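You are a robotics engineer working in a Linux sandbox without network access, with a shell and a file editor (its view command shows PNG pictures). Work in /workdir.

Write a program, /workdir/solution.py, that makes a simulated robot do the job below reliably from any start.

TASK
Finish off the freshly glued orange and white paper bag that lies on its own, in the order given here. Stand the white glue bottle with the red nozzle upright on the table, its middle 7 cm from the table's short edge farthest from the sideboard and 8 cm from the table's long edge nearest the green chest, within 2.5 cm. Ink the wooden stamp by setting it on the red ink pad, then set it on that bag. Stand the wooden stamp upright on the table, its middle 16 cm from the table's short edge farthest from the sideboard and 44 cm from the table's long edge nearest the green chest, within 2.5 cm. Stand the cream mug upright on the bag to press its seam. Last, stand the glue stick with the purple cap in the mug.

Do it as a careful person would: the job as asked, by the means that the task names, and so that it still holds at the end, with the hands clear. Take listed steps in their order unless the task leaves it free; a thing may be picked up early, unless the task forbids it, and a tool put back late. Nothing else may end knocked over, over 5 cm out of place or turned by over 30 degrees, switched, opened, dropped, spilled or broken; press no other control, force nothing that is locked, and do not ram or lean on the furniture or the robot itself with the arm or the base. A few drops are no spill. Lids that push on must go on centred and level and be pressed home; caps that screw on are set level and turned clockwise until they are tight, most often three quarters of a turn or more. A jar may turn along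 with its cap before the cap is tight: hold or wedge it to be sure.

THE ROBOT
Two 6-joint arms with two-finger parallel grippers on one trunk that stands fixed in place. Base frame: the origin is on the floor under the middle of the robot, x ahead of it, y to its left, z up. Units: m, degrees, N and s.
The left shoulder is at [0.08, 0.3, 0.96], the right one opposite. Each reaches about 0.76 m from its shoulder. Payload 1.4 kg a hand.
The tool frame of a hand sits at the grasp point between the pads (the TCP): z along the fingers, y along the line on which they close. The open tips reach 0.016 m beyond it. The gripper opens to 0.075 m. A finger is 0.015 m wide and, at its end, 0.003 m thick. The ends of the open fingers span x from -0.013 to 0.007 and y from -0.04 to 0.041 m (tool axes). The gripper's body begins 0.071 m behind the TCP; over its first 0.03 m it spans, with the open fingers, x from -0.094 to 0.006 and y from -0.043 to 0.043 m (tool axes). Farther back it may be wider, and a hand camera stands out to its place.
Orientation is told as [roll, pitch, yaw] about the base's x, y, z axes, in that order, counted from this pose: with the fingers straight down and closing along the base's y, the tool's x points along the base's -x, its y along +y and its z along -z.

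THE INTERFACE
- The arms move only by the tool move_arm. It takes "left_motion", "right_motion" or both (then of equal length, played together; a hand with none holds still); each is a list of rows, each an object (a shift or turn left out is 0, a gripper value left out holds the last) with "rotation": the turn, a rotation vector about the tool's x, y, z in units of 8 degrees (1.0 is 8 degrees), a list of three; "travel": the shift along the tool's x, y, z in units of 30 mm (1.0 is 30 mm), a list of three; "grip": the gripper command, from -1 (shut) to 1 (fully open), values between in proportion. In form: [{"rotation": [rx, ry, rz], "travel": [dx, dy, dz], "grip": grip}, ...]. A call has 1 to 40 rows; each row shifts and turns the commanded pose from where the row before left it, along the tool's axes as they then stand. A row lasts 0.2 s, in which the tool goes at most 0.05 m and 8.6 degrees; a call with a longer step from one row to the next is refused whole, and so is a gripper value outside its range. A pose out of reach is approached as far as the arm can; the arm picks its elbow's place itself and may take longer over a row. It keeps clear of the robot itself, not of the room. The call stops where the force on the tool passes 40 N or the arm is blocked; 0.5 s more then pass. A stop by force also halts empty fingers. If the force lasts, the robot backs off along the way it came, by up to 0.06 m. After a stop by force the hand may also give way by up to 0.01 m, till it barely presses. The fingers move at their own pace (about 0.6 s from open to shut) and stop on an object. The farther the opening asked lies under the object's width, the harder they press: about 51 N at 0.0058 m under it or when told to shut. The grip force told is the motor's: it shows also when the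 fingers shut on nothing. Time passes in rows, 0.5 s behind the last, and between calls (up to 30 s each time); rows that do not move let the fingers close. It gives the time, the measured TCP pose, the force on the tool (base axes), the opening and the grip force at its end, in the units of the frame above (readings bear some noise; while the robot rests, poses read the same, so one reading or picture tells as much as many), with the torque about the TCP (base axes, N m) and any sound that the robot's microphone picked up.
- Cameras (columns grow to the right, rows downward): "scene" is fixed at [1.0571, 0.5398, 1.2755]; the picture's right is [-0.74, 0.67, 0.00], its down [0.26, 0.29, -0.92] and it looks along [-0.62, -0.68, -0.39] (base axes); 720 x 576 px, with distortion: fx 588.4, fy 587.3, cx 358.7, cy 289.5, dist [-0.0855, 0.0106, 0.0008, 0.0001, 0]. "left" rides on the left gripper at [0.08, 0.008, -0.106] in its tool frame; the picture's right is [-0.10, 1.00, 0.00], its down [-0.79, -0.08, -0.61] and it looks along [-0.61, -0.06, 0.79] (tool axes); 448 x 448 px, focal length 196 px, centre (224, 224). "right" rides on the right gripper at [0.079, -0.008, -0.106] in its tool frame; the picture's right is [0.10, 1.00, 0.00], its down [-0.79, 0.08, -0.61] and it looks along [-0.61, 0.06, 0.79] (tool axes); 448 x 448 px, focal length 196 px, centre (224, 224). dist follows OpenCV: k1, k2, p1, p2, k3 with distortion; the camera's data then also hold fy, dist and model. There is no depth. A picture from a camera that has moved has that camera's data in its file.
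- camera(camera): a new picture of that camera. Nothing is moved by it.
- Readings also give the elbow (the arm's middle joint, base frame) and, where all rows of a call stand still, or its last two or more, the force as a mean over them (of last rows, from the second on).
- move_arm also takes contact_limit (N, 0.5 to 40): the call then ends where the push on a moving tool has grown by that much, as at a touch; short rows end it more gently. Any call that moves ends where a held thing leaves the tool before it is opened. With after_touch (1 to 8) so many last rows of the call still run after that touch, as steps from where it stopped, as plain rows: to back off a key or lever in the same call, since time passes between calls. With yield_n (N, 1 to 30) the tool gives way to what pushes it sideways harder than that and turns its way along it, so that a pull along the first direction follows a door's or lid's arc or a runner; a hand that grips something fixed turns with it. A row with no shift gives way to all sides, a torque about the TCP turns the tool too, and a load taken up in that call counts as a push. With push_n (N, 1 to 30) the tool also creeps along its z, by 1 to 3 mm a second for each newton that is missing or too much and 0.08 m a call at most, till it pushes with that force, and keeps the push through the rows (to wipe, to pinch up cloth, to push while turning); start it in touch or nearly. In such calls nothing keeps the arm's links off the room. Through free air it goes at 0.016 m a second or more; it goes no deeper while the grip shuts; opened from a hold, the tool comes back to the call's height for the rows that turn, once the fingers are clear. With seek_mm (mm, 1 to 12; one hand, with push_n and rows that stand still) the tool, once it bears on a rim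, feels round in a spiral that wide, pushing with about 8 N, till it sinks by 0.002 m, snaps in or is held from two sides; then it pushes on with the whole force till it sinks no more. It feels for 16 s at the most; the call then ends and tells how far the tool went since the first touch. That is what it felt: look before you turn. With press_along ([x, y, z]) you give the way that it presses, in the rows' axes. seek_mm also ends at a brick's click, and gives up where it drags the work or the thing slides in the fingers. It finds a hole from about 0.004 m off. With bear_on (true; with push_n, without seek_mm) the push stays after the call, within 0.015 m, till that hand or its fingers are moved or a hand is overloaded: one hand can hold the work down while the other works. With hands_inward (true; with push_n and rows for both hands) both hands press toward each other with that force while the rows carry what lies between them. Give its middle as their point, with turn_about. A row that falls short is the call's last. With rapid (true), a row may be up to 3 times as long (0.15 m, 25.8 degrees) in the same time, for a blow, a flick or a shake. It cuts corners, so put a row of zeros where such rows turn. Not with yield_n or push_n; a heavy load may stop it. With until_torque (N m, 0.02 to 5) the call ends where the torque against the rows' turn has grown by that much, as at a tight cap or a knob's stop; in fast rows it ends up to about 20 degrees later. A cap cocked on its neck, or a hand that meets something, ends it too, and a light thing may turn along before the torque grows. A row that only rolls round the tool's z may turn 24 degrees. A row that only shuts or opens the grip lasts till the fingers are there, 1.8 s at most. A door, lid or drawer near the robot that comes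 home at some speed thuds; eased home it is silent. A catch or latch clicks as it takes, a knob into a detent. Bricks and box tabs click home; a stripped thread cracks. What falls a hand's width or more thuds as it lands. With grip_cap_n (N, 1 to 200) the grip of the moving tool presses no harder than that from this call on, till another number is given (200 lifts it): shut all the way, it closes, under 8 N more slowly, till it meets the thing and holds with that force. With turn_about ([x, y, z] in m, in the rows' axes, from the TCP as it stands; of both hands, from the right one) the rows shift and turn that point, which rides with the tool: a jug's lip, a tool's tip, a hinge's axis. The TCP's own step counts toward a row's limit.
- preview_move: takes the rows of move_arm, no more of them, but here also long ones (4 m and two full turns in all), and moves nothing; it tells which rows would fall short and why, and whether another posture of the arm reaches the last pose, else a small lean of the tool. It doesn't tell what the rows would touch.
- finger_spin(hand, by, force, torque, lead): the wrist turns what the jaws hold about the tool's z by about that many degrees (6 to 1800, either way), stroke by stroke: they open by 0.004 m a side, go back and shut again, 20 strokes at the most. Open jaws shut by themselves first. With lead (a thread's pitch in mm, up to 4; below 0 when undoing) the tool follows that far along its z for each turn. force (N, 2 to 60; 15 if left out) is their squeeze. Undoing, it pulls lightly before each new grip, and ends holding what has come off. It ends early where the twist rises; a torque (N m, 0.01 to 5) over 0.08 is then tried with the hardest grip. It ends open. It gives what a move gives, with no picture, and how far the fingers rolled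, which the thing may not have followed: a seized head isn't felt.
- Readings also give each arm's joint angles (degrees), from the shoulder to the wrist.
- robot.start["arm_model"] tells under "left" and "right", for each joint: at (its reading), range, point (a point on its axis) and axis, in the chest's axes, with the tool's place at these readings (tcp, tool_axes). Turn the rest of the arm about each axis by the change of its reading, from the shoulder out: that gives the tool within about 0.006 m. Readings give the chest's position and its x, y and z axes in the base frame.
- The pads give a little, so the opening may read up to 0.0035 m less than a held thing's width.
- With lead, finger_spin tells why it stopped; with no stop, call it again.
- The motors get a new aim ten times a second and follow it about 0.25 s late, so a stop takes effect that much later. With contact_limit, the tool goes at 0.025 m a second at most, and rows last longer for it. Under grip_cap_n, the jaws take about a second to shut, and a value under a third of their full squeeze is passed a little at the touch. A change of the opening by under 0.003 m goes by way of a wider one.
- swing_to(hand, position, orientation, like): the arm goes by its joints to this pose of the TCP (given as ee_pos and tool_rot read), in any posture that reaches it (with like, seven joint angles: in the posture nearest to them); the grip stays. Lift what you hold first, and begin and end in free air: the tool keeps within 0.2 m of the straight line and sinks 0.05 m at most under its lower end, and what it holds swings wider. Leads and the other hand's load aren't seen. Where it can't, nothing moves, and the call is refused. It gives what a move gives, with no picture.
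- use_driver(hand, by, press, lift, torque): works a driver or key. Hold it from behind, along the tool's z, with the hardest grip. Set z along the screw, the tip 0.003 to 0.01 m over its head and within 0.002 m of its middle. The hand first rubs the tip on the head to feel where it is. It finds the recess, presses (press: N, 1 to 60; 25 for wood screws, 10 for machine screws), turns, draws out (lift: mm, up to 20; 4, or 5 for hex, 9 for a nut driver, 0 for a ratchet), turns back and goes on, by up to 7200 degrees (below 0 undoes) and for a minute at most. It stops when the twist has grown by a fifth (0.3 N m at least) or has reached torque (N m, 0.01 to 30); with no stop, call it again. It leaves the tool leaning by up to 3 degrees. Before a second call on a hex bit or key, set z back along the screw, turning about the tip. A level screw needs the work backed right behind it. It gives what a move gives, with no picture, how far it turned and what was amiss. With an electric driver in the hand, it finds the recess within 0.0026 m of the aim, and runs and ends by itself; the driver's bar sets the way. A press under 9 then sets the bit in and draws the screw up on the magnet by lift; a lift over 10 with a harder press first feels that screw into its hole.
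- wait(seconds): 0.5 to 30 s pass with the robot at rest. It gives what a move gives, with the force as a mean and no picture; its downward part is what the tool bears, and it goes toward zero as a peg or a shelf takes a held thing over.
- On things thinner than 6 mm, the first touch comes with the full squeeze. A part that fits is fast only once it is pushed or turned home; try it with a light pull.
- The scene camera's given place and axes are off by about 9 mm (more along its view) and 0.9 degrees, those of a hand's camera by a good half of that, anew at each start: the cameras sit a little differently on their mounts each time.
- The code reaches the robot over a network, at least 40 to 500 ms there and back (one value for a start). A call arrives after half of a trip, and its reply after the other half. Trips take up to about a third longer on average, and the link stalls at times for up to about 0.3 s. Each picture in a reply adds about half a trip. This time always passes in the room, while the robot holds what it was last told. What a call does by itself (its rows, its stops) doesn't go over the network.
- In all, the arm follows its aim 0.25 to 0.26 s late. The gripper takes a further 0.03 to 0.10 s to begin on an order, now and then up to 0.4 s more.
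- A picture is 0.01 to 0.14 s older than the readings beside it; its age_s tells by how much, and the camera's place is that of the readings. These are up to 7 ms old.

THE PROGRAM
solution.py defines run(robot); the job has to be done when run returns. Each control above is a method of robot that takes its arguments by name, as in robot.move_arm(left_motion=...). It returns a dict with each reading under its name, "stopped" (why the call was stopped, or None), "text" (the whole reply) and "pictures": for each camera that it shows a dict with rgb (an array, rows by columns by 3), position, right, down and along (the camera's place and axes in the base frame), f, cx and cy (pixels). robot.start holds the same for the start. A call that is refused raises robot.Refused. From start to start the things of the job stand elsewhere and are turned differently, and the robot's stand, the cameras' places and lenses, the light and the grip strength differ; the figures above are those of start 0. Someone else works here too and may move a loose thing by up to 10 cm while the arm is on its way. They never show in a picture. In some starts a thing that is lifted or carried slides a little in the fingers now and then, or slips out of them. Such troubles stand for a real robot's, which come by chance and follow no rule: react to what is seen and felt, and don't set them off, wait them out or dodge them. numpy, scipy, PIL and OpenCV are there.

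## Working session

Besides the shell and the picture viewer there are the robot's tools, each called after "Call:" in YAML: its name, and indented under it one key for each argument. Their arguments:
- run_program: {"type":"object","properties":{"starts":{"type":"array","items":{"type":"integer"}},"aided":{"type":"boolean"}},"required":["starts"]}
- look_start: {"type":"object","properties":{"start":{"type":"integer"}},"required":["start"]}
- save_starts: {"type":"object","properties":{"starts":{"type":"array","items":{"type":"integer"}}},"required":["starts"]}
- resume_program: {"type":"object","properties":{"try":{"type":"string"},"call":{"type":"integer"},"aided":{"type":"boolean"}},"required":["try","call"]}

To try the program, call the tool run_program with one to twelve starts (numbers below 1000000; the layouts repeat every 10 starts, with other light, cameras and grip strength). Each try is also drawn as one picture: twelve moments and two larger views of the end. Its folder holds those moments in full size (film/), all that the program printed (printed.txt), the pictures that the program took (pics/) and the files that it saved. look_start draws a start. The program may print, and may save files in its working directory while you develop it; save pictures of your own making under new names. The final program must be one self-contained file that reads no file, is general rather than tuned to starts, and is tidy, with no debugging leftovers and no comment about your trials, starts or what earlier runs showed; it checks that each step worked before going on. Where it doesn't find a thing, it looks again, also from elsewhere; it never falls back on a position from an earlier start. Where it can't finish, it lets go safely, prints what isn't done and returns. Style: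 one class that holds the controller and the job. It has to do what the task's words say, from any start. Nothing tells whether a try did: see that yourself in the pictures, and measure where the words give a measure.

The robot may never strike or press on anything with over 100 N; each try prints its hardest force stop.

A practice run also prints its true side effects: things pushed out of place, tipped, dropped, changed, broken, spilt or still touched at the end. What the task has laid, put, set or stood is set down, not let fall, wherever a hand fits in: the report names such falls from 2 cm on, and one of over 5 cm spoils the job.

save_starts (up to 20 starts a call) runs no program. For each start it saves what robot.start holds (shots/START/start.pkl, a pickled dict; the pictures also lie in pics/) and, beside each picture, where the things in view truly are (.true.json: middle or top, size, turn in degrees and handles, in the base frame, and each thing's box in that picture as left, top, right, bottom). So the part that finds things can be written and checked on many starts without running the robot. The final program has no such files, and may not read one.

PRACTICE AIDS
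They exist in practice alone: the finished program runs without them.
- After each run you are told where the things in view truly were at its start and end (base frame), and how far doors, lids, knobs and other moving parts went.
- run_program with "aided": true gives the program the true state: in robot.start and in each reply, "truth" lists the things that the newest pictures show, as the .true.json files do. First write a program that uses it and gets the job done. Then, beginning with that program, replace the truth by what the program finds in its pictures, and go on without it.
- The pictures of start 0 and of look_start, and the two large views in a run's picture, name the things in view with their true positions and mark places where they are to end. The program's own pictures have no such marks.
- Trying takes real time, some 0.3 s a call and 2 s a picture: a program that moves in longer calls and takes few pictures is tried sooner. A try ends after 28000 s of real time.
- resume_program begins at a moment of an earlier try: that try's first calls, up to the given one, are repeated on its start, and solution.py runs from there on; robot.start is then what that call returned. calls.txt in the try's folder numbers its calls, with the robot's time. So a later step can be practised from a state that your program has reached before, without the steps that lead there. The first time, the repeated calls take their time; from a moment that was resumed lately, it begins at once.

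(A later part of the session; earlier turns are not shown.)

```bash
cd /workdir; cat dev/p3.py
```

```text
    # ------------------------------------------------------------------ finding things

    def colour(self, view, name):
        """How much each pixel looks like the named material (0 to 1); "shades" is for finding edges."""
        if not view.colours:
            level = np.log(self.balanced(view) + 6)
            red, yellow = level[..., 0] - level[..., 1], level[..., 1] - level[..., 2]
            view.colours["shades"] = np.stack([level.max(-1), 2 * red, 2 * yellow], -1)
        if name not in view.colours:
            light, red, yellow = np.moveaxis(view.colours["shades"] / (1, 2, 2), -1, 0)

            def band(values, low, high, soft=0.06):
                return np.clip(np.minimum(values - low, high - values) / soft + 0.5, 0, 1)

            def white():
                pale = np.maximum(band(yellow, 0.09, 0.7) * band(light, 3.6, 9, 0.3), band(light, 4.95, 9, 0.25))
                return band(red, -0.1, 0.17) * band(yellow, -0.08, 0.7) * pale

            view.colours[name] = {
                "white": white,
                "pale": lambda: band(red, -0.07, 0.19) * band(yellow, -0.14, 0.4) * band(light, 3.6, 9, 0.6),
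                "cream": lambda: band(red, -0.02, 0.23) * band(yellow, -0.06, 0.44) * band(light, 3.5, 9, 0.3)
                * np.maximum(band(yellow, 0.1, 9), 0.6 * band(light, 5.45, 9, 0.1)),
                "wood": lambda: band(red, 0.18, 0.53) * band(yellow, 0.25, 0.76),
                "purple": lambda: band(red, 0.08, 0.65) * band(yellow, -1, -0.2, 0.1),
                "red": lambda: band(red, 0.65, 9, 0.2) * band(yellow, -0.25, 0.4),
                "ink": lambda: band(red, 0.29, 1.5, 0.1) * band(yellow, -0.04, 0.21),
                "paper": lambda: np.maximum(white(), band(red, 0.05, 0.75) * band(yellow, 0.2, 9)),
                "steel": lambda: band(red, -0.08, 0.3) * band(yellow, -0.08, 0.36) * band(light, 0, 4.7, 0.6),
            }[name]().astype(np.float32)
        return view.colours[name]

    def unhidden(self, view, thing, pose):
        """The view's free pixels, less the thing's labels and where other known things stand in front of it."""
        eye = view.pose[:3, 3]
        own_eye = self.apply(np.linalg.inv(pose), eye)[0]
        labels = [label for label in thing.labels if (own_eye - label.corners[0]) @ label.facing > 0]
        hidden = self.silhouette(view, labels, pose)
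        distance = np.linalg.norm(own_eye - thing.middle)
        for other in self.things.values() if thing.name in self.things else ():
            if other is thing or other.pose is None or other.flat or other.missing:
                continue
            nested = "mug" in (thing.name, other.name) and np.linalg.norm((pose - other.pose)[:2, 3]) < 0.035
            nearer = np.linalg.norm(self.apply(other.pose, other.middle)[0] - eye) < distance
            if thing.flat or nested or nearer:
                cover = cv2.dilate(self.silhouette(view, other.parts, other.pose), np.ones((3, 3)))
                if nested and other.name == "mug" and not thing.flat:
                    cover &= 1 - self.silhouette(view, [Record(corners=other.parts[0].rings[4])], other.pose)
                hidden |= cover
        return view.free * (1 - hidden)

    def colour_groups(self, view, thing, pose):
        """The thing's parts by colour, the nearest first; those without a colour count as nearest of all."""
        def distance(parts):
            return np.linalg.norm(self.apply(pose, parts[0].corners.mean(0)) - view.pose[:3, 3]) * bool(parts[0].colour)

        colours = dict.fromkeys(part.colour for part in thing.parts)
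        return sorted(([part for part in thing.parts if part.colour == colour] for colour in colours), key=distance)

    def part_outline(self, view, part, pose):
        """Evenly spaced points on a part's outline: in space, in the picture, and their outward normals."""
        corners = self.apply(pose, part.corners)
        pixels, depth = self.project(view, corners)
        if depth.min() < 0.01:
            return (), (), ()
        hull = cv2.convexHull(pixels.astype(np.float32), returnPoints=False)[:, 0]
        sides = pixels[np.roll(hull, -1)] - pixels[hull]
        lengths = np.linalg.norm(sides, axis=1) + 1e-9
        marks = np.arange(0.5, lengths.sum(), max(2.5, lengths.sum() / 150))
        side = np.searchsorted(np.cumsum(lengths), marks)
        share = ((np.cumsum(lengths)[side] - marks) / lengths[side])[:, None]
        points = share * corners[hull[side]] + (1 - share) * corners[np.roll(hull, -1)[side]]
        return points, self.project(view, points)[0], sides[side, ::-1] * (1, -1) / lengths[side, None]

    def outline(self, view, thing, pose, free):
        """What shows of the outline of each of the thing's colours: points, pixels, normals and the colour."""
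        covered, found = np.zeros_like(free, np.float32), []
        for parts in self.colour_groups(view, thing, pose):
            covered = np.maximum(covered, self.silhouette(view, parts, pose))
            for part in parts if parts[0].colour else ():
                points, pixels, normals = self.part_outline(view, part, pose)
                if len(points):
                    beside = pixels[:, None] + normals[:, None] * np.array([[2.0], [-2.0]])
                    keep = (self.sample(covered, beside)[:, 0] < 0.5) & (self.sample(free, beside).min(1) > 0.9)
                    if keep.any():
                        found.append((points[keep], pixels[keep], normals[keep], part.colour))
        return found

    def edge_profiles(self, view, pixels, normals, colour, reach):
        """At half-pixel steps along each normal: how much the picture looks like the rim of that material."""
        steps = np.arange(-reach - 4, reach + 4.1, 0.5)
        places = pixels[:, None] + normals[:, None] * steps[:, None]
        inside = self.sample(np.ones_like(view.free), places) > 0.99
        along = normals[:, None, ::-1] * (1, -1)
        shades = sum(self.sample(self.colour(view, "shades"), places + k * along) for k in (-1, 0, 1)) / 3
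        member = cv2.blur(self.sample(self.colour(view, colour), places), (5, 1))
        change = np.linalg.norm(shades[:, 9:-7] - shades[:, 7:-9], axis=-1) * inside[:, 11:-5] * inside[:, 5:-11]
        return steps[8:-8], change / (change + 0.15) * (0.1 + member[:, 3:-13]) * (1 - 0.5 * member[:, 13:-3]), change

    def nearest_edges(self, view, part, distance, pivot):
        """For a part's outline points: how they move with the part, the gap to an edge, its weight and tolerance."""
        points, pixels, normals, colour = part
        span = int(np.clip(distance * view.focal[0] / np.median(self.project(view, points)[1]), 2, 24))
        steps, profiles, contrast = self.edge_profiles(view, pixels, normals, colour, span)
        best = np.clip((profiles * np.exp(-0.5 * (steps / span) ** 2)).argmax(1), 2, len(steps) - 3)
        around = best[:, None] + np.arange(-2, 3)
        sharp = np.take_along_axis(contrast, around, 1) ** 3 + 1e-12
        slope = np.stack([((self.project(view, points + 1e-4 * axis)[0] - pixels) * normals).sum(1)
                          for axis in np.eye(3)], 1) / 1e-4
        return ((slope[:, None] @ self.point_motion(points, pivot))[:, 0], (steps[around] * sharp).sum(1) / sharp.sum(1),
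                profiles[np.arange(len(best)), best] ** 2, np.full(len(best), 0.6 + 0.2 * span))

    def fit(self, thing, pose, views, spread, reach=0.008, frame=None):
        """Moves the thing's outline onto the edges in the views, and tells how well it then agrees with them.

        spread tells how far it may have to shift along and turn about the axes of frame.
        """
        frame = self.pose(pose[:3, 3]) if frame is None else frame
        start, spread, change = pose, np.array(spread), np.zeros(6)
        frees = [self.unhidden(view, thing, pose) for view in views]
        for distance in np.geomspace(reach, 0.0015, 6):
            pivot = self.apply(frame, change[:3])[0]
            edges = [self.nearest_edges(view, part, distance, pivot)
                     for view, free in zip(views, frees) for part in self.outline(view, thing, pose, free)]
            if not edges:
                return start, None
            rows, gaps, weights, tolerance = map(np.concatenate, zip(*edges))
            rows, step = rows @ np.kron(np.eye(2), frame[:3, :3]), np.zeros(6)
            for widening in (3, 2, 1, 1, 1):
                trust = weights / (1 + ((gaps - rows @ step) / (widening * tolerance)) ** 2) ** 2 / tolerance ** 2
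                step = np.linalg.solve(rows.T @ (rows * trust[:, None]) + np.diag(spread ** -2.0),
                                       rows.T @ (trust * gaps) - change / spread ** 2)
            change += step
            pose = frame @ self.pose(change[:3], change[3:]) @ np.linalg.inv(frame) @ start
        return pose, self.agreement(thing, pose, views)

    def colour_areas(self, view, thing, pose, free):
        """For each of the thing's colours of which a fair share shows: the pixels that should have it."""
        for parts in self.colour_groups(view, thing, pose):
            whole = self.silhouette(view, parts, pose)
            area, free = whole * free, (1 - whole) * free
            if parts[0].colour and area.sum() > max(8, 0.3 * whole.sum() * (parts[0] is not thing.parts[0])):
                yield parts[0].colour, area

    def agreement(self, thing, pose, views):
        """How well the thing at this pose agrees with the views (0 to 1); None if too little of it shows."""
        rims, matches = [], {part.colour: [(0.7, 2)] for part in thing.parts if part.colour}
        for view in views:
            free = self.unhidden(view, thing, pose)
            edges = [self.edge_profiles(view, pixels, normals, colour, 1)[1].max(1)
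                     for _, pixels, normals, colour in self.outline(view, thing, pose, free)]
            if sum(map(len, edges)) >= 12:
                edges = np.concatenate(edges)
                rims.append((np.clip(edges / 0.35, 0, 1).mean(), np.sqrt(len(edges))))
                for colour, area in self.colour_areas(view, thing, pose, free):
                    matches[colour].append(((area * self.colour(view, colour)).sum() / area.sum(), np.sqrt(area.sum())))

        def mean(pairs):
            return np.average([value for value, _ in pairs], weights=[weight for _, weight in pairs])

        return mean(rims) * np.prod([mean(pairs) for pairs in matches.values()]) ** (1 / len(matches)) if rims else None

    def shows(self, view, thing, pose):
        """Whether the view would show enough of the thing at this pose to judge by."""
        sight = view.pose[:3, 3] - pose[:3, 3]
        if thing.flat and sight[2] < 0.28 * np.linalg.norm(sight):
            return False
        pixels = self.project(view, self.apply(pose, thing.surface[::5]))[0]
        return self.sample(self.unhidden(view, thing, pose), pixels[None]).mean() > 0.3

    def confirmed(self, thing, pose, views):
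        """Whether two views each show the thing at this pose; one alone cannot tell near from far."""
        return sum(self.shows(view, thing, pose) and (self.agreement(thing, pose, [view]) or 0) > 0.75 * thing.sure
                   for view in views) >= 2

    def colour_votes(self, views, colour, points):
        """For points (n x m x 3): the share of the views in which each has that colour."""
        votes, seen = 0, 0.3
        for view in views:
            pixels = self.project(view, points.astype(np.float32))[0]
            free = self.sample(view.free, pixels)
            votes, seen = votes + free * self.sample(self.colour(view, colour), pixels), seen + free
        return votes / seen

    def colour_score(self, thing, poses, views):
        """How well the thing's colours agree with the views in each pose, and stop at its sides."""
        score = np.prod([self.colour_votes(views, colour, self.apply(poses, points)).mean(1)
                         for colour, points in thing.probes.items()], 0) ** (1 / len(thing.probes))
        return score * (1 - (1 if thing.flat else 0.5) * self.surrounded(thing, poses, views))

    def surrounded(self, thing, poses, views):
        """How much of the thing's own colour lies all round it in each pose."""
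        return self.colour_votes(views, thing.parts[0].colour, self.apply(poses, thing.surround)).mean(1)

    def ground(self, points):
        """The height of the table, or of the pad or the bag, under these points."""
        heights = np.full(points.shape[:-1], TABLE_TOP)
        for thing in self.things.values():
            if thing.flat and thing.pose is not None:
                local = self.apply(np.linalg.inv(thing.pose), points)
                heights[(np.abs(local[..., :2]) < thing.surface.max(0)[:2]).all(-1)] = thing.pose[2, 3]
        return heights

    def within(self, thing, radius):
        """The cloth's grid cells within radius of the thing's last place, or all if it has not been seen yet."""
        if thing.pose is None:
            return self.on_cloth
        return self.on_cloth & (np.linalg.norm((GRID - self.apply(thing.pose, thing.key))[..., :2], axis=-1) < radius)

    def candidates(self, thing, views, radius):
        """The resting poses, within radius of its last place, in which the thing's colours agree best with the views."""
        places = GRID[::3, ::3].astype(float)
        if not thing.flat:
            places[..., 2] = self.ground(places)
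        allowed = self.within(thing, radius)[::3, ::3]
        girth = np.ptp(thing.parts[-1].corners if len(thing.probes) > 1 else thing.surface, axis=0)[:2].min()
        beside = max(0.005, girth / 7) * np.array(list(itertools.product(range(-2, 3), range(-2, 3), [0])))

        def best_tries(rest, spots, turns, count):
            turned = self.pose(turn=turns[:, None] * UP) @ rest
            turned = self.shifted(turned, -self.apply(turned, thing.key)[:, 0] * (1, 1, 0))
            tries = (self.pose(spots.reshape(-1, 1, 3)) @ turned).reshape(-1, 4, 4)
            scores, middles = self.colour_score(thing, tries, views), self.apply(tries, thing.middle)[:, 0]
            for _ in range(count):
                best = scores.argmax()
                yield scores[best], tries[best], spots.reshape(-1, 3)[best // len(turns)], turns[best % len(turns)]
                scores[np.linalg.norm(middles - middles[best], axis=1) < max(0.02, girth / 2)] = 0

        found, turns = [], np.radians(np.arange(0, 180 if thing.flat else 360, 12))
        for rest in thing.rests:
            votes = self.colour_votes(views, thing.parts[-1].colour, places + self.apply(rest, thing.key)[0, 2] * UP)
            votes = self.blur(votes, girth / (12 * CELL)) - 0.7 * self.blur(votes, girth / (3 * CELL))
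            peaks = allowed & (votes == cv2.dilate(votes, np.ones((5, 5)))) & (votes > 0.02)
            if peaks.any():
                spots = places[peaks][np.argsort(-votes[peaks])[:14], None] + beside
                for _, _, spot, turn in best_tries(rest, spots, turns, 4):
                    found += best_tries(rest, spot + 0.4 * beside, turn + np.radians([-8, -4, 0, 4, 8]), 1)
        found.sort(key=lambda entry: -entry[0])
        return [pose for score, pose, _, _ in found[:5] if score > 0.6 * found[0][0]]

    def guesses(self, thing):
        """Where a thing that was seen before may well be: under its last place, and the stick also in the mug."""
        if thing.pose is None or thing.flat:
            return [] if thing.pose is None else [thing.pose]
        points = self.apply(thing.pose, thing.surface)
        poses = [self.shifted(thing.pose, (self.ground(points) - points[:, 2]).max() * UP)]
        mug = self.things["mug"].pose
        if thing.name == "glue stick" and np.linalg.norm((mug - thing.pose)[:2, 3]) < 0.15:
            floor = mug @ self.pose(MUG_FLOOR * UP)
            leaning = self.pose((-0.024, 0, 0.006), (0, 0.5, 0))
            poses += [floor, *(floor @ self.pose(turn=np.radians(np.arange(0, 360, 45))[:, None] * UP) @ leaning)]
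        return poses

    def fit_resting(self, thing, pose, views, turn=0.3):
        """Fits a thing that rests on the table or on something flat; one that lies may also lie askew."""
        standing = [0.01, 0.01, 0.0007, 0.003, 0.003, 0.001 if thing.round else turn]
        return self.fit(thing, pose, views, standing if pose[2, 2] > 0.99 else [0.01, 0.01, 0.002, 0.03, 0.03, turn])

    def may_rest(self, thing, pose):
        return -0.004 < self.apply(pose, thing.surface)[:, 2].min() - TABLE_TOP < CLUTTER_HEIGHT

    def pierces_mug(self, thing, pose):
        """Whether the thing at this pose would pass through the mug's wall."""
        mug = self.things["mug"]
        if thing is mug or thing.flat or mug.missing:
            return False
        core = self.apply(np.linalg.inv(mug.pose) @ pose, np.linspace(0.015 * UP, thing.key, 20))
        return self.distance(mug.tree, core).min() < 0.005

    def find_handle(self, mug, pose, views):
        """The mug turned so that its handle lies on the most edges."""
        handle = Record(parts=[Record(colour=None, corners=mug.parts[0].corners)] + mug.parts[1:])
        frees = [self.unhidden(view, mug, pose) for view in views]

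        def evidence(turned):
            return sum((np.clip(self.edge_profiles(view, pixels, normals, colour, 2)[1].max(1), 0, 0.5) - 0.22).sum()
                       for view, free in zip(views, frees)
                       for _, pixels, normals, colour in self.outline(view, handle, turned, free))

        return max(pose @ self.pose(turn=np.radians(np.arange(0, 360, 9))[:, None] * UP), key=evidence)

    def settle(self, thing, starts, views):
        """The poses in which the thing could rest that fits from these starts lead to, with their agreement."""
        fits = [self.fit_resting(thing, pose, views) for pose in starts]
        if thing.flat:
            fits = [fit for fit in fits if self.surrounded(thing, fit[0][None], views) < 0.4]
        elif thing.pose is not None and len(views) > 1:  # it may have come to rest on top of other things
            loose = [self.fit(thing, pose, views, [0.01] * 3 + [0.15] * 3, 0.012) for pose in starts]
            fits += [(pose, 0.9 * quality) for pose, quality in loose if quality and self.may_rest(thing, pose)]
        return [fit for fit in fits if fit[1] and not self.pierces_mug(thing, fit[0])]

    def search(self, thing, views, radius):
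        """The confirmed pose that agrees best with the views, and how well; else the best hint, and 0."""
        fits = self.settle(thing, self.candidates(thing, views, radius) + self.guesses(thing), views)
        for view in views:  # what is hidden in most views may be plain in one
            if all(quality < thing.sure + 0.05 for _, quality in fits):
                fits += self.settle(thing, self.candidates(thing, [view], radius)[:3], views)
        fits.sort(key=lambda fit: -fit[1])
        for pose, quality in fits:
            if self.confirmed(thing, pose, views):
                if thing.name == "mug":
                    pose = self.fit(thing, self.find_handle(thing, pose, views), views,
                                    [0.003, 0.003, 0.001, 0.01, 0.01, 0.2], 0.004)[0]
                return pose, quality
        return fits[0][0] if fits else None, 0

    # ------------------------------------------------------------------ the table

    def map_cloth(self, views):
        """Notes where bare cloth was seen, and the region that it spans."""
        self.cloth = np.max([self.plan_view(view).inner for view in views], 0) > 0
        solid = cv2.morphologyEx(np.uint8(self.cloth), cv2.MORPH_OPEN, np.ones((9, 9)))
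        if not solid.any():
            raise RuntimeError("I do not see the table")
        bounds = cv2.fillConvexPoly(solid, cv2.convexHull(cv2.findNonZero(solid)), 1)
        self.on_cloth = cv2.dilate(bounds, np.ones((21, 21))) > 0

    def find_table(self, views, work):
        """The table's corner by the work: x along the short edge, y along the long edge by the chest.

        The cloth hangs down, so an edge is only taken from cameras that look at it from above the table.
        None if the views do not show both edges.
        """
        plans = [self.plan_view(view) for view in views]
        cells = [(GRID[plan.layout > 0][::3, :2], GRID[plan.seen & (plan.layout <= 0)][::3, :2]) for plan in plans]

        def edge(direction):
            inward = np.array([np.cos(direction), np.sin(direction)])
            bins = work[:2] @ inward + np.arange(-0.5, 0, 0.001)
            cloth, bare = np.zeros((2, len(bins) - 1))
            for view, (inside, outside) in zip(views, cells):
                visible = bins[1:] < view.pose[:2, 3] @ inward - 0.005
                for total, points in ((cloth, inside), (bare, outside)):
                    close = np.linalg.norm(points - work[:2], axis=1) < 0.5
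                    total += visible * np.histogram(points[close] @ inward, bins)[0]
            window = np.ones(8)
            within = np.convolve(cloth, window)[7:]
            beyond = np.convolve(cloth, window)[:-7]
            score = np.minimum(within - 2 * beyond, np.convolve(bare, window)[:-7]) - 0.3 * (np.cumsum(cloth) - beyond)
            return score.max(), bins[score.argmax()], inward

        def corner(direction):
            return np.sqrt(max(edge(direction)[0], 0) * max(edge(direction + np.pi / 2)[0], 0))

        direction = max(np.radians(np.arange(-135, 135, 3)), key=corner)
        for step in (0.5, 0.1):
            direction = max(direction + np.radians(np.arange(-5, 6) * step), key=corner)
        edges = edge(direction), edge(direction + np.pi / 2)
        if min(score for score, _, _ in edges) < 40:
            return None
        place = sum((offset - EDGE_ROUNDING) * inward for _, offset, inward in edges)
        return self.pose(np.r_[place, TABLE_TOP], direction * UP)

    def map_clutter(self):
        """Takes whatever covers the cloth, apart from the job's things, to be a low obstacle."""
        covered = self.on_cloth & (self.apply(np.linalg.inv(self.table), GRID)[..., :2] > 0.02).all(-1) & ~self.cloth
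        for thing in self.things.values():
            cells = (self.apply(thing.pose, thing.surface) - GRID[0, 0])[:, 1::-1] / CELL
            footprint = cv2.fillConvexPoly(np.zeros(covered.shape, np.uint8), cv2.convexHull(np.int32(cells)), 1)
            beneath = cv2.dilate(footprint, np.ones((11, 11))) > 0
            covered &= ~beneath
            if not thing.flat:
                self.cloth |= footprint > 0
        covered = cv2.morphologyEx(np.uint8(covered), cv2.MORPH_OPEN, np.ones((9, 9)))
        inner = cv2.erode(covered, np.ones((7, 7)))[::3, ::3] > 0
        self.clutter = np.concatenate([GRID[::3, ::3][inner] + height * UP for height in (0.008, CLUTTER_HEIGHT)])
```

```bash
cd /workdir; cat dev/p4.py
```

```text
    # ------------------------------------------------------------------ planning

    def line(self, start, end, step=0.012, turn=0.1):
        """Evenly spaced poses after start, up to end."""
        change = self.difference(end, start)
        count = int(max(np.linalg.norm(change[:3]) / step, np.linalg.norm(change[3:]) / turn)) + 1
        shares = np.arange(1, count + 1)[:, None] / count
        turns = self.pose(turn=shares * change[3:])[:, :3, :3]
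        return self.pose(start[:3, 3] + shares * change[:3], axes=turns @ start[:3, :3])

    def swing(self, arm, start, end):
        """The poses after start, up to end, through which the tool goes if all joints turn evenly."""
        first, last = self.solve(arm, np.array([start, end]))[0]
        count = int(np.abs(last - first).max() / 0.05) + 2
        return np.concatenate([self.chain(arm, np.linspace(first, last, count + 1)[1:-1])[2], [end]])

    def obstacles(self, *spared):
        """A search tree of points on all that stands on the table, except the spared things."""
        points = [self.apply(thing.pose, thing.surface) for thing in self.things.values()
                  if thing.pose is not None and not thing.held and thing.name not in spared]
        return cKDTree(np.concatenate(points + [self.clutter, BEAM]))

    @staticmethod
    def distance(tree, points):
        return np.minimum(tree.query(points, distance_upper_bound=0.09)[0], 0.09)

    def clearance(self, arm, poses, opening, obstacles, thing=None, places=None, give=0):
        """How far hand and forearm keep from the table, the beam, the obstacles and the thing at its places."""
        centres, radii = self.arm_spheres(arm, poses, opening)
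        beam = np.linalg.norm(centres - np.clip(centres, *BEAM), axis=-1)
        gaps = np.minimum(np.minimum(centres[..., 2] - TABLE_TOP, beam), self.distance(obstacles, centres))
        if thing:
            gaps = np.minimum(gaps, self.distance(thing.tree, self.apply(np.linalg.inv(places), centres)) + give)
        return (gaps - radii).min(-1)

    def risk(self, arm, poses, clearance, least_slack=0.035):
        """The cost of tool poses that come near an obstacle or the arm's limits; infinite if they touch."""
        slack = self.solve(arm, poses)[1]
        cost = 2.5 * np.exp(-np.maximum(clearance, 0) / 0.005) + 2 * np.exp(-np.maximum(slack, 0) / 0.1)
        return np.where((clearance > 0) & (slack > least_slack), cost, np.inf)

    def access(self, arm, poses, opening, obstacles, thing, places, give=0):
        """For tool poses at a thing: the cost of getting the open hand in or out, and the shift that frees it."""
        cost, shifts = np.full(len(poses), np.inf), np.zeros((len(poses), 3))
        places = np.broadcast_to(places, poses.shape)

        def risk(chosen, shift):
            dip = DIP * np.linalg.norm(poses[chosen, :2, 3] - arm.base[:2], axis=1, keepdims=True)
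            tools = self.shifted(poses[chosen], shift - np.minimum(dip, shift * UP))
            return self.risk(arm, tools, self.clearance(arm, tools, opening, obstacles, thing, places[chosen], give))

        chosen = np.flatnonzero(self.solve(arm, poses)[1] > 0.035)
        if not len(chosen):
            return cost, shifts
        inmost = risk(chosen, 0)
        chosen, inmost = chosen[np.isfinite(inmost)], inmost[np.isfinite(inmost)]
        for upward in (0.3, 0, 1, 9):
            if not len(chosen):
                break
            way = upward * UP - poses[chosen, :3, 2]
            way *= STANDOFF / np.linalg.norm(way, axis=1, keepdims=True)
            worst = np.max([inmost] + [risk(chosen, share * way) for share in (0.15, 0.35, 0.6, 1)], 0)
            total = (inmost + worst) / 2
            better = total < cost[chosen] - 0.05
            cost[chosen[better]], shifts[chosen[better]] = total[better], way[better]
            chosen, inmost = chosen[cost[chosen] > inmost + 0.1], inmost[cost[chosen] > inmost + 0.1]
        return cost, shifts

    def grasps(self, thing, hold):
        """Tool poses in the thing's frame that pinch it at this hold with level jaws, and their costs."""
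        up = thing.pose[2, :3]
        first = np.arctan2(up[1], up[0]) if hold.step < np.pi / 2 and up[2] < 0.9 else hold.first
        azimuth, lean, back = (grid.ravel() for grid in np.meshgrid(
            first + np.arange(0, 2 * np.pi - 0.01, hold.step), np.radians(hold.leans), hold.backs))
        jaws = np.c_[-np.sin(azimuth), np.cos(azimuth), 0 * azimuth]
        fingers = np.sin(lean)[:, None] * np.cross(jaws, UP) - np.cos(lean)[:, None] * UP
        points = hold.height * UP + hold.radius * jaws - back[:, None] * fingers
        grasps = np.concatenate([self.pose(points, axes=np.stack([np.cross(side, fingers), side, fingers], -1))
                                 for side in (jaws, -jaws)[:1 + (hold.radius > 0)]])
        grasps = grasps @ self.pose((-PAD_MIDDLE, 0, 0))
        costs = np.resize(hold.cost + 40 * back + 0.8 * np.minimum(lean ** 2, 1), len(grasps))
        usable = (np.abs(grasps[:, :3, 1] @ up) < 0.22) & (grasps[:, :3, 2] @ up < -0.3)
        return grasps[usable], costs[usable]

    def picks(self, thing):
        """The ways to pick the thing up where it is, cheapest first."""
        obstacles, found = self.obstacles(thing.name), []
        for hold in thing.holds:
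            grasps, costs = self.grasps(thing, hold)
            tools = thing.pose @ grasps
            for failed in self.failed_grasps:
                costs = costs + 0.5 * np.exp(-(((tools - failed) / (0.3, 0.3, 0.3, 0.02)) ** 2).sum((1, 2)))
            for arm in self.arms.values():
                access, shifts = self.access(arm, tools, hold.opening, obstacles, thing, thing.pose)
                found += [Record(thing=thing, arm=arm, hold=hold, grasp=grasps[i], tool=tools[i], shift=shifts[i],
                                 cost=costs[i] + access[i], aside=None) for i in np.flatnonzero(np.isfinite(access))]
        return sorted(found, key=lambda pick: pick.cost)

    def load_clearance(self, thing, places, obstacles):
        """How far the thing at these places keeps from the obstacles."""
        points = thing.surface[::len(thing.surface) // 300 + 1]
        return self.distance(obstacles, self.apply(places, points)).min(-1) - 0.003

    def placings(self, thing, arm, hold, grasp, start, goal):
        """The ways to set the thing down with this grasp, cheapest first; it is picked up at start."""
        tools, opening = goal.poses @ grasp, hold.width + goal.release
        hand = self.hand_spheres(opening)
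        gap = (self.distance(thing.tree, self.apply(grasp, hand[:, :3])) - hand[:, 3]).min()
        give = max(0.003 - gap, 0) * thing.held  # what is already in the hand does not collide with it
        costs, shifts = self.access(arm, tools, opening, goal.obstacles, thing, goal.poses, give)
        joints = self.solve(arm, tools)[0] - self.solve(arm, start @ grasp)[0]
        costs += goal.costs + 0.08 * np.linalg.norm(joints, axis=1) + 0.5 * (1 + tools[:, 2, 2])
        return [Record(pose=goal.poses[i], shift=shifts[i], cost=costs[i], release=goal.release)
                for i in np.argsort(costs) if np.isfinite(costs[i])]

    def route(self, arm, start, end, opening, thing=None, grasp=None):
        """A free path of tool poses from start to end, kept low if it carries a thing; None if there is none."""
        obstacles, best = self.obstacles(*[thing.name] if thing else []), (np.inf, None)
        across = np.cross(UP, end[:3, 3] - start[:3, 3])
        across /= np.linalg.norm(across) + 1e-9
        for rise, aside in itertools.product((0, 0.03, 0.07, 0.12), (0, 0.05, -0.05, 0.11, -0.11)):
            detour = 8 * rise + 3 * abs(aside)
            for by_joints in (False, True):
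                if detour + 0.2 * by_joints >= best[0]:
                    continue
                stops = [start, self.shifted(start, rise * UP), self.shifted(end, rise * UP), end]
                across_path = self.swing(arm, *stops[1:3]) if by_joints else self.line(*stops[1:3])
                bulge = np.sin(np.linspace(0, np.pi, len(across_path) + 1)[1:, None]) * aside * across
                path = np.concatenate([self.line(*stops[:2]), self.shifted(across_path, bulge), self.line(*stops[2:])])
                angles = self.solve(arm, np.concatenate([[start], path]))[0]
                if np.abs(np.diff(angles, axis=0)).max() > 0.35:
                    continue
                gaps = self.clearance(arm, path, opening, obstacles)
                if thing:
                    places = path @ np.linalg.inv(grasp)
                    lowest = self.apply(places, thing.surface[::7])[..., 2].min(-1)
                    gaps = np.min([gaps, self.load_clearance(thing, places, obstacles), lowest - TABLE_TOP], 0)
                ends = np.minimum(*(np.linalg.norm(path[:, :3, 3] - pose[:3, 3], axis=1) for pose in (start, end)))
                risks = self.risk(arm, path, gaps * np.interp(ends, (0.02, 0.06), (0.6, 0.3)), -0.01)
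                cost = detour + 0.2 * by_joints + risks[ends > 0.005].max(initial=0)
                if cost < best[0]:
                    best = cost, path
        return best[1]

    def carry_route(self, thing, arm, grasp, start, end, goal):
        """The path from the tool pose start to the pose over the thing's place end."""
        return self.route(arm, start, self.shifted(end @ grasp, goal.hover * UP), thing.holds[0].width, thing, grasp)

    def plan(self, thing, goal):
        """The cheapest pick that lets the same hand set the thing on the goal, or None."""
        options = []
        for pick in self.picks(thing) if len(goal.poses) else []:
            if len(options) >= 5 and pick.cost + 0.4 > sorted(option[0] for option in options)[0]:
                break
            options += [(pick.cost + placing.cost, pick, placing)
                        for placing in self.placings(thing, pick.arm, pick.hold, pick.grasp, thing.pose, goal)[:2]]
        for cost, pick, placing in sorted(options, key=lambda option: option[0])[:40]:
            lifted = self.shifted(pick.tool, LIFT * UP)
            if self.carry_route(thing, pick.arm, pick.grasp, lifted, placing.pose, goal) is not None:
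                pick.cost, pick.placing = cost, placing
                return pick
        return None

    def make_goal(self, thing, point, turns=None, costs=0, support=None, rest=0, looks=(0.02,), release=0.03):
        """Poses that rest the thing with its middle over point, in each of the turns about the vertical.

        looks are the heights at which the thing is held for a look, release is how far the jaws open at the end.
        There are no poses while the support is missing.
        """
        turns = np.radians(np.arange(0, 360, 15)) if turns is None else turns
        poses = self.pose(turn=turns[:, None] * UP) @ thing.rests[rest]
        if rest:
            poses = self.shifted(poses, -self.apply(poses, thing.middle)[:, 0] * (1, 1, 0))
        poses = self.shifted(poses, point)
        inward = self.apply(np.linalg.inv(self.table) @ poses, thing.parts[0].corners)[..., :2].min((1, 2))
        room = np.minimum(self.load_clearance(thing, poses, self.obstacles(thing.name, support)), inward - 0.012)
        usable = (room > 0.001) & (support is None or not self.things[support].missing)
        return Record(poses=poses[usable], costs=(costs + 2 * np.exp(-np.abs(room) / 0.008))[usable], point=point,
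                      support=support, looks=looks, hover=max(LIFT, *looks), release=release,
                      obstacles=self.obstacles(thing.name))

    def free_spots(self, thing):
        """Points of bare cloth with room for the thing, the roomiest and handiest first."""
        spots = GRID[::5, ::5].astype(float)
        on_table = self.apply(np.linalg.inv(self.table), spots)[..., :2]
        room = cv2.distanceTransform(np.uint8(self.cloth), cv2.DIST_L2, 5)[::5, ::5] * CELL
        room = np.min([room, self.distance(self.obstacles(thing.name), spots + 0.02 * UP), on_table.min(-1) - 0.01], 0)
        for name, place in (("glue bottle", BOTTLE_PLACE), ("stamp", STAMP_PLACE)):
            if name != thing.name:
                room = np.minimum(room, np.linalg.norm(on_table - place, axis=-1) - 0.06)
        reach = np.min([np.linalg.norm(spots[..., :2] - arm.base[:2], axis=-1) for arm in self.arms.values()], 0)
        away = np.linalg.norm(spots - self.things["bag"].pose[:3, 3], axis=-1)
        room[away > 0.36] = 0  # farther from the work stand tall things
        merit = np.minimum(room, 0.05) - 0.15 * np.abs(reach - 0.4) - 0.05 * away
        chosen = []
        for spot in spots[room > 0.025][np.argsort(-merit[room > 0.025])]:
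            if len(chosen) < 7 and all(np.linalg.norm(spot - other) > 0.05 for other in chosen):
                chosen.append(spot)
        return chosen

    def suppose(self, thing, pose, planner):
        """What the planner gives if the thing is at pose, or is not there at all."""
        actual, thing.pose = thing.pose, pose
        result, thing.pose = planner(), actual
        return result

    def plan_aside(self, thing, onward):
        """A pick that takes the thing to bare cloth, so that the onward planner then finds a way; or None."""
        if not self.picks(thing):
            return None
        lying = int(np.argmax([abs(rest[2, :3] @ thing.pose[2, :3]) for rest in thing.rests]))
        for rest, spot in itertools.product(sorted({0, lying}), self.free_spots(thing)):
            for turns in np.radians(np.arange(0, 360, 15)).reshape(6 if rest else 1, -1):
                aim = partial(self.make_goal, thing, spot, turns, rest=rest)
                pick = self.plan(thing, aim())
                if pick and self.suppose(thing, pick.placing.pose, onward):
                    pick.aside = aim
                    return pick
        return None

    def plan_next(self, thing, aim):
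        """The next pick on the way to the goal: straight there, by way of bare cloth, or of what is in the way."""
        def direct():
            return self.plan(thing, aim())

        def anyhow():
            return direct() or self.plan_aside(thing, direct)

        pick = anyhow()
        others = [other for other in self.things.values() if other is not thing and not (other.flat or other.placed)]
        for other in sorted(others, key=lambda other: np.linalg.norm(other.pose[:3, 3] - thing.pose[:3, 3])):
            if not pick and self.suppose(other, None, anyhow):
                pick = self.plan_aside(other, anyhow)
        return pick

    def viewpoint(self, arm, target, eye):
        """A reachable tool pose, high over the table, whose camera sees target from near eye; and its cost."""
        eyes = eye + 0.03 * self.random.normal(size=(1500, 3))
        sight = (target - eyes) / np.linalg.norm(target - eyes, axis=1, keepdims=True)
        right = np.cross(sight, self.random.normal(size=eyes.shape))
        right /= np.linalg.norm(right, axis=1, keepdims=True)
        cameras = self.pose(eyes, axes=np.stack([right, np.cross(sight, right), sight], -1))
        tools = cameras @ self.pose(turn=(-0.33, 0, 0)) @ np.linalg.inv(arm.mount)
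        angles, slack = self.solve(arm, tools)
        cost = 12 * np.linalg.norm(eyes - eye, axis=1) + 0.25 * np.abs(angles[:, 5]) + 0.5 * (1 + tools[:, 2, 2])
        cost[(slack < 0.15) | (tools[:, 2, 3] < TABLE_TOP + 0.17)] = np.inf
        return tools[cost.argmin()], cost.min()
```

```bash
cd /workdir; sed -n 1,260p dev/p5.py
```

```text
    # ------------------------------------------------------------------ moving

    def send(self, arm, rows, **options):
        """Plays the rows; False if they were stopped or the load is gone."""
        loaded = arm.load
        for first in range(0, len(rows), 40):
            self.reading.update(self.robot.move_arm(**{arm.hand + "_motion": rows[first:first + 40]}, **options))
            stopped = self.reading["stopped"]
            if stopped:
                arm.command = self.read_pose(arm.hand)
            if loaded:
                self.feel_load(arm, afresh=stopped)
            if stopped or arm.load is not loaded:
                return False
        return True

    def feel_load(self, arm, afresh=False):
        """Keeps the load's pose with the hand, and notes it as missing once the fingers have shut on nothing."""
        if afresh:
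            self.reading.update(self.robot.wait(seconds=0.5))
        thing = arm.load
        thing.pose = self.tool(arm) @ np.linalg.inv(arm.grasp)
        if self.opening(arm) < max(0.0012, arm.hold.width - 0.02):
            self.lose_load(arm)

    @staticmethod
    def lose_load(arm):
        arm.load.held, arm.load.missing, arm.load = False, True, None

    @staticmethod
    def row(arm, command):
        step, arm.command = np.linalg.inv(arm.command) @ command, command
        return {"travel": (step[:3, 3] / 0.03).tolist(),
                "rotation": (Rotation.from_matrix(step[:3, :3]).as_rotvec(degrees=True) / 8).tolist()}

    def steer(self, arm, commands, pace):
        """Leads the arm's aim through these poses, by up to pace a row."""
        rows, last = [], None
        legs = [self.line(start, end, pace / 3, 0.04) for start, end in zip([arm.command, *commands], commands)]
        for command in np.concatenate(legs):
            change = self.difference(command, arm.command)
            if np.linalg.norm(change[:3]) > pace or np.linalg.norm(change[3:]) > 0.13:
                rows.append(self.row(arm, last))
            last = command
        return self.send(arm, rows + [self.row(arm, last)])

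    def joint_state(self, arm):
        """The joints' angles as read, how far their aim leads them, and how far friction holds them back."""
        read = self.read_pose(arm.hand)
        angles, aims = self.solve(arm, np.array([read, arm.command]))[0]
        return angles, aims - angles, self.friction(arm, read)

    @staticmethod
    def friction(arm, pose):
        return FRICTION + STRETCH_FRICTION * np.linalg.norm(pose[:2, 3] - arm.base[:2])

    def follow(self, arm, path, pace, boost=1):
        """Moves the true tool along the path, with each joint's aim ahead by what friction and the load take."""
        angles, lead, friction = self.joint_state(arm)
        droop = lead - np.clip(lead, -friction, friction) if arm.load else 0
        aims = []
        for pose in path:
            step = self.solve(arm, self.as_read(arm, pose))[0] - angles
            short = boost * np.sign(step) * self.friction(arm, pose) + droop - lead
            lead = lead + short * (1 - np.exp(-np.abs(step) / np.where(short * step > 0, 0.004, 0.15)))
            angles = angles + step
            aims.append(np.clip(angles + lead, arm.limits[:, 0] + 0.005, arm.limits[:, 1] - 0.005))
        return self.steer(arm, self.chain(arm, np.array(aims))[2], pace)

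    def move_to(self, arm, pose, tolerance, pace=0.015):
        """Moves the tool straight to pose and corrects what the soft joints leave; False if it is held up."""
        before, boost = np.zeros(3), 1
        for _ in range(6):
            shift, turn = np.split(self.difference(pose, self.tool(arm)), 2)
            distance = np.linalg.norm(shift)
            if distance < tolerance and np.linalg.norm(turn) < 12 * tolerance:
                break
            remaining, before = shift @ before / (before @ before + 1e-9), shift
            if remaining < -0.3:
                boost *= 0.4
            lead = (arm.command - self.read_pose(arm.hand))[:3, 3] @ shift / distance
            strained = lead > 0.003 + 0.036 * np.linalg.norm(pose[:2, 3] - arm.base[:2])
            if strained and remaining > 0.85 and distance > 0.008:
                return False
            if not self.follow(arm, self.line(self.tool(arm), pose), pace, boost):
                return False
        return True

    def withdraw(self, arm, shift):
        """Moves the tool straight by shift, or as much of it as the arm reaches."""
        path = self.line(self.tool(arm), self.shifted(self.tool(arm), shift))
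        reachable = np.cumprod(self.solve(arm, path)[1] > 0.01) > 0
        if reachable.any():
            self.move_to(arm, path[reachable][-1], 0.009, 0.02)

    def set_jaws(self, arm, opening, **options):
        self.send(arm, [{"grip": float(np.clip(2 * opening / FULL_OPENING - 1, -1, 1))}, {}], **options)

    def travel(self, arm, pose):
        """Takes the empty hand to pose by a free path, rising first if there is none."""
        for _ in range(2):
            path = self.route(arm, self.tool(arm), pose, self.opening(arm))
            if path is not None and self.follow(arm, path, 0.04):
                shift, turn = np.split(self.difference(arm.command, self.read_pose(arm.hand)), 2)
                if np.linalg.norm(shift) > 0.022 or np.linalg.norm(turn) > 0.06:
                    arm.command = self.read_pose(arm.hand)  # a row that falls short shifts the robot's aim untold
                return True
            self.withdraw(arm, 0.05 * UP - 0.02 * self.tool(arm)[:3, 2])
        return False

    def park(self, *arms):
        for arm in arms:
            side = np.sign(arm.base[1])
            pose = self.pose((0.26, 0.5 * side, 1.02), (0, 0, 0.7 * side)) @ self.pose(turn=(0, np.pi - 0.3, 0))
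            if np.linalg.norm(self.tool(arm)[:3, 3] - pose[:3, 3]) > 0.04:
                self.travel(arm, pose)

    def other(self, arm):
        return self.arms[HANDS[1 - HANDS.index(arm.hand)]]

    # ------------------------------------------------------------------ looking

    def look_at(self, target, eye, arms):
        """A list with a picture of target from near eye, by the hand that gets there best; empty if none does."""
        options = [(*self.viewpoint(arm, np.array(target), np.array(eye)), arm) for arm in arms]
        pose, cost, arm = min(options, key=lambda option: option[1])
        if np.isinf(cost):
            return []
        self.park(self.other(arm))
        return [self.take_view(arm.hand)] if self.travel(arm, pose) else []

    def look_around(self, point, arms=None):
        """Like look_at, for a point on the table and from some new side."""
        target = np.r_[point[:2], TABLE_TOP + 0.02]
        offset = self.random.normal(size=3) * (0.04, 0.07, 0) + (-0.06 - 0.5 * max(point[0] - 0.5, 0), 0, 0.29)
        return self.look_at(target, target + offset, arms or self.arms.values())

    def observe(self, arm):
        return [self.take_view(arm.hand), self.take_view("scene")]

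    def recognise(self, thing, views, effort=0):
        """Searches the views for a missing thing, the wider the more effort; returns the likeliest pose."""
        pose, quality = self.search(thing, views, 0.17 + 0.04 * effort)
        unmoved = quality and thing.pose is not None and np.linalg.norm((pose - thing.pose)[:3, 3]) < 0.008
        if quality > thing.sure * (STILL_THERE if unmoved else 1 - 0.025 * effort):
            thing.pose, thing.missing = pose, False
        return pose

    def find(self, thing, views=()):
        """Finds the thing in the views, or else by looking again: at the best hint and elsewhere by turns."""
        hint, looks, points = self.recognise(thing, views) if views else thing.pose, [], []
        for effort in range(9):
            if not thing.missing:
                break
            if hint is None or effort % 3 == 2:
                reachable = np.linalg.norm(GRID[..., :2], axis=-1) < 0.75
                spots = self.random.choice(GRID[self.within(thing, 0.1 + 0.03 * effort) & reachable], 6)
                points.append(max(spots, key=lambda spot: min((np.linalg.norm(spot - p) for p in points), default=0)))
            else:
                points.append(self.apply(hint, thing.middle)[0])
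            looks = looks[-1:] + self.look_around(points[-1])
            hint = self.recognise(thing, looks + [self.take_view("scene")], effort)

    def missing(self):
        return [thing for thing in self.things.values() if thing.missing]

    def find_missing(self):
        for thing in self.missing():
            self.find(thing)

    def find_with_load(self, arm):
        """Looks for what is missing from a little higher up, without tilting the load."""
        views = []
        for rise in (0, 0.04, 0.04):
            if arm.load and self.missing():
                self.withdraw(arm, rise * UP)
                views = views[::2] + self.observe(arm)
                for thing in self.missing():
                    self.recognise(thing, views)

    def survey(self):
        """Looks over all that the arms reach, calibrates on the pictures and finds the things and the table."""
        self.scenes = [self.make_view("scene", self.robot.start["pictures"]["scene"])]
        views = [self.make_view(hand, self.robot.start["pictures"][hand]) for hand in HANDS]
        for _ in range(3):
            for arm in self.uncalibrated():
                side = np.array([1, np.sign(arm.base[1]), 1])
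                for target, eye in SURVEY:
                    views += self.look_at(side * (*target, TABLE_TOP), side * eye, [arm])
            self.park(*self.arms.values())
            scene = self.take_view("scene")
            self.calibrate(views)
            if not self.uncalibrated():
                break
        else:
            raise RuntimeError("I cannot match the cameras' pictures")
        views.append(scene)
        self.map_cloth(views)
        for thing in self.things.values():
            self.find(thing, views)
            if thing.missing:
                raise RuntimeError(f"I cannot find the {thing.name}")
        bag = self.things["bag"].pose[:3, 3]
        for _ in range(5):
            self.table = self.find_table(views, bag)
            if self.table is not None:
                return self.map_clutter()
            views += self.look_around(bag + self.random.normal(size=3) * 0.12)
        raise RuntimeError("I cannot find the table's edges")

    def uncalibrated(self):
        return [arm for arm in self.arms.values() if sum(view.arm is arm for view in self.matched) < 2]

    def track(self, thing, views):
        """Notes whether a resting thing is missing from its place, which a close hand picture also corrects.

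        False if the views do not show that place.
        """
        views = [view for view in views if self.shows(view, thing, thing.pose)]
        pose, quality = self.fit_resting(thing, thing.pose, views, turn=0.025)
        if quality is None:
            return False
        for shift in NEAR_MISSES if 0.75 * thing.sure < quality < 0.85 else ():
            rival, agreement = self.fit_resting(thing, self.shifted(thing.pose, shift), views, turn=0.025)
            if (agreement or 0) > 1.1 * quality:
                pose, quality = rival, agreement
        thing.missing = quality < STILL_THERE * thing.sure or np.linalg.norm((pose - thing.pose)[:3, 3]) > 0.016
        if not thing.missing and any(view.arm and np.linalg.norm((view.pose - pose)[:3, 3]) < 0.35 for view in views):
            thing.pose = pose
        return True

    def review(self, views):
        """Tracks all resting things; False if one of them has just gone missing."""
        resting = [thing for thing in self.things.values() if not (thing.held or thing.missing)]
        for thing in resting:
            self.track(thing, views)
        return not any(thing.missing for thing in resting)

    def inspect(self):
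        """Takes the hands out of the way and makes sure of where everything is."""
        self.park(*self.arms.values())
        views = [self.take_view("scene")]
        for thing in self.things.values():
            if not self.track(thing, views) and not thing.flat:
                thing.missing = True
        self.find_missing()

    def check_load(self, arm, views):
        """Measures how the thing sits between the fingers; the more it seems to have swung, the better it must fit."""
        thing, tool, seat = arm.load, views[0].origin, np.linalg.inv(arm.grasp)
        best, quality = self.fit(thing, tool @ seat, views, FIRM_SPREAD, frame=tool)
        quality = quality or 0
        for count, (swing, slide) in enumerate(LOAD_GUESSES):
            if quality < (0.87 if count < 4 else 0.67):
                start = self.shifted(tool, -slide * UP) @ self.pose(turn=(0, swing, 0)) @ seat
                pose = self.fit(thing, start, views, LOAD_SPREAD, 0.012, tool)[0]
                pose, agreement = self.fit(thing, pose, views, LOAD_SPREAD, 0.006, tool)
                doubt = 1.02 + min(0.6 * np.linalg.norm(self.difference(pose, tool @ seat)[3:]), 0.16)
                if (agreement or 0) / doubt > quality:
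```

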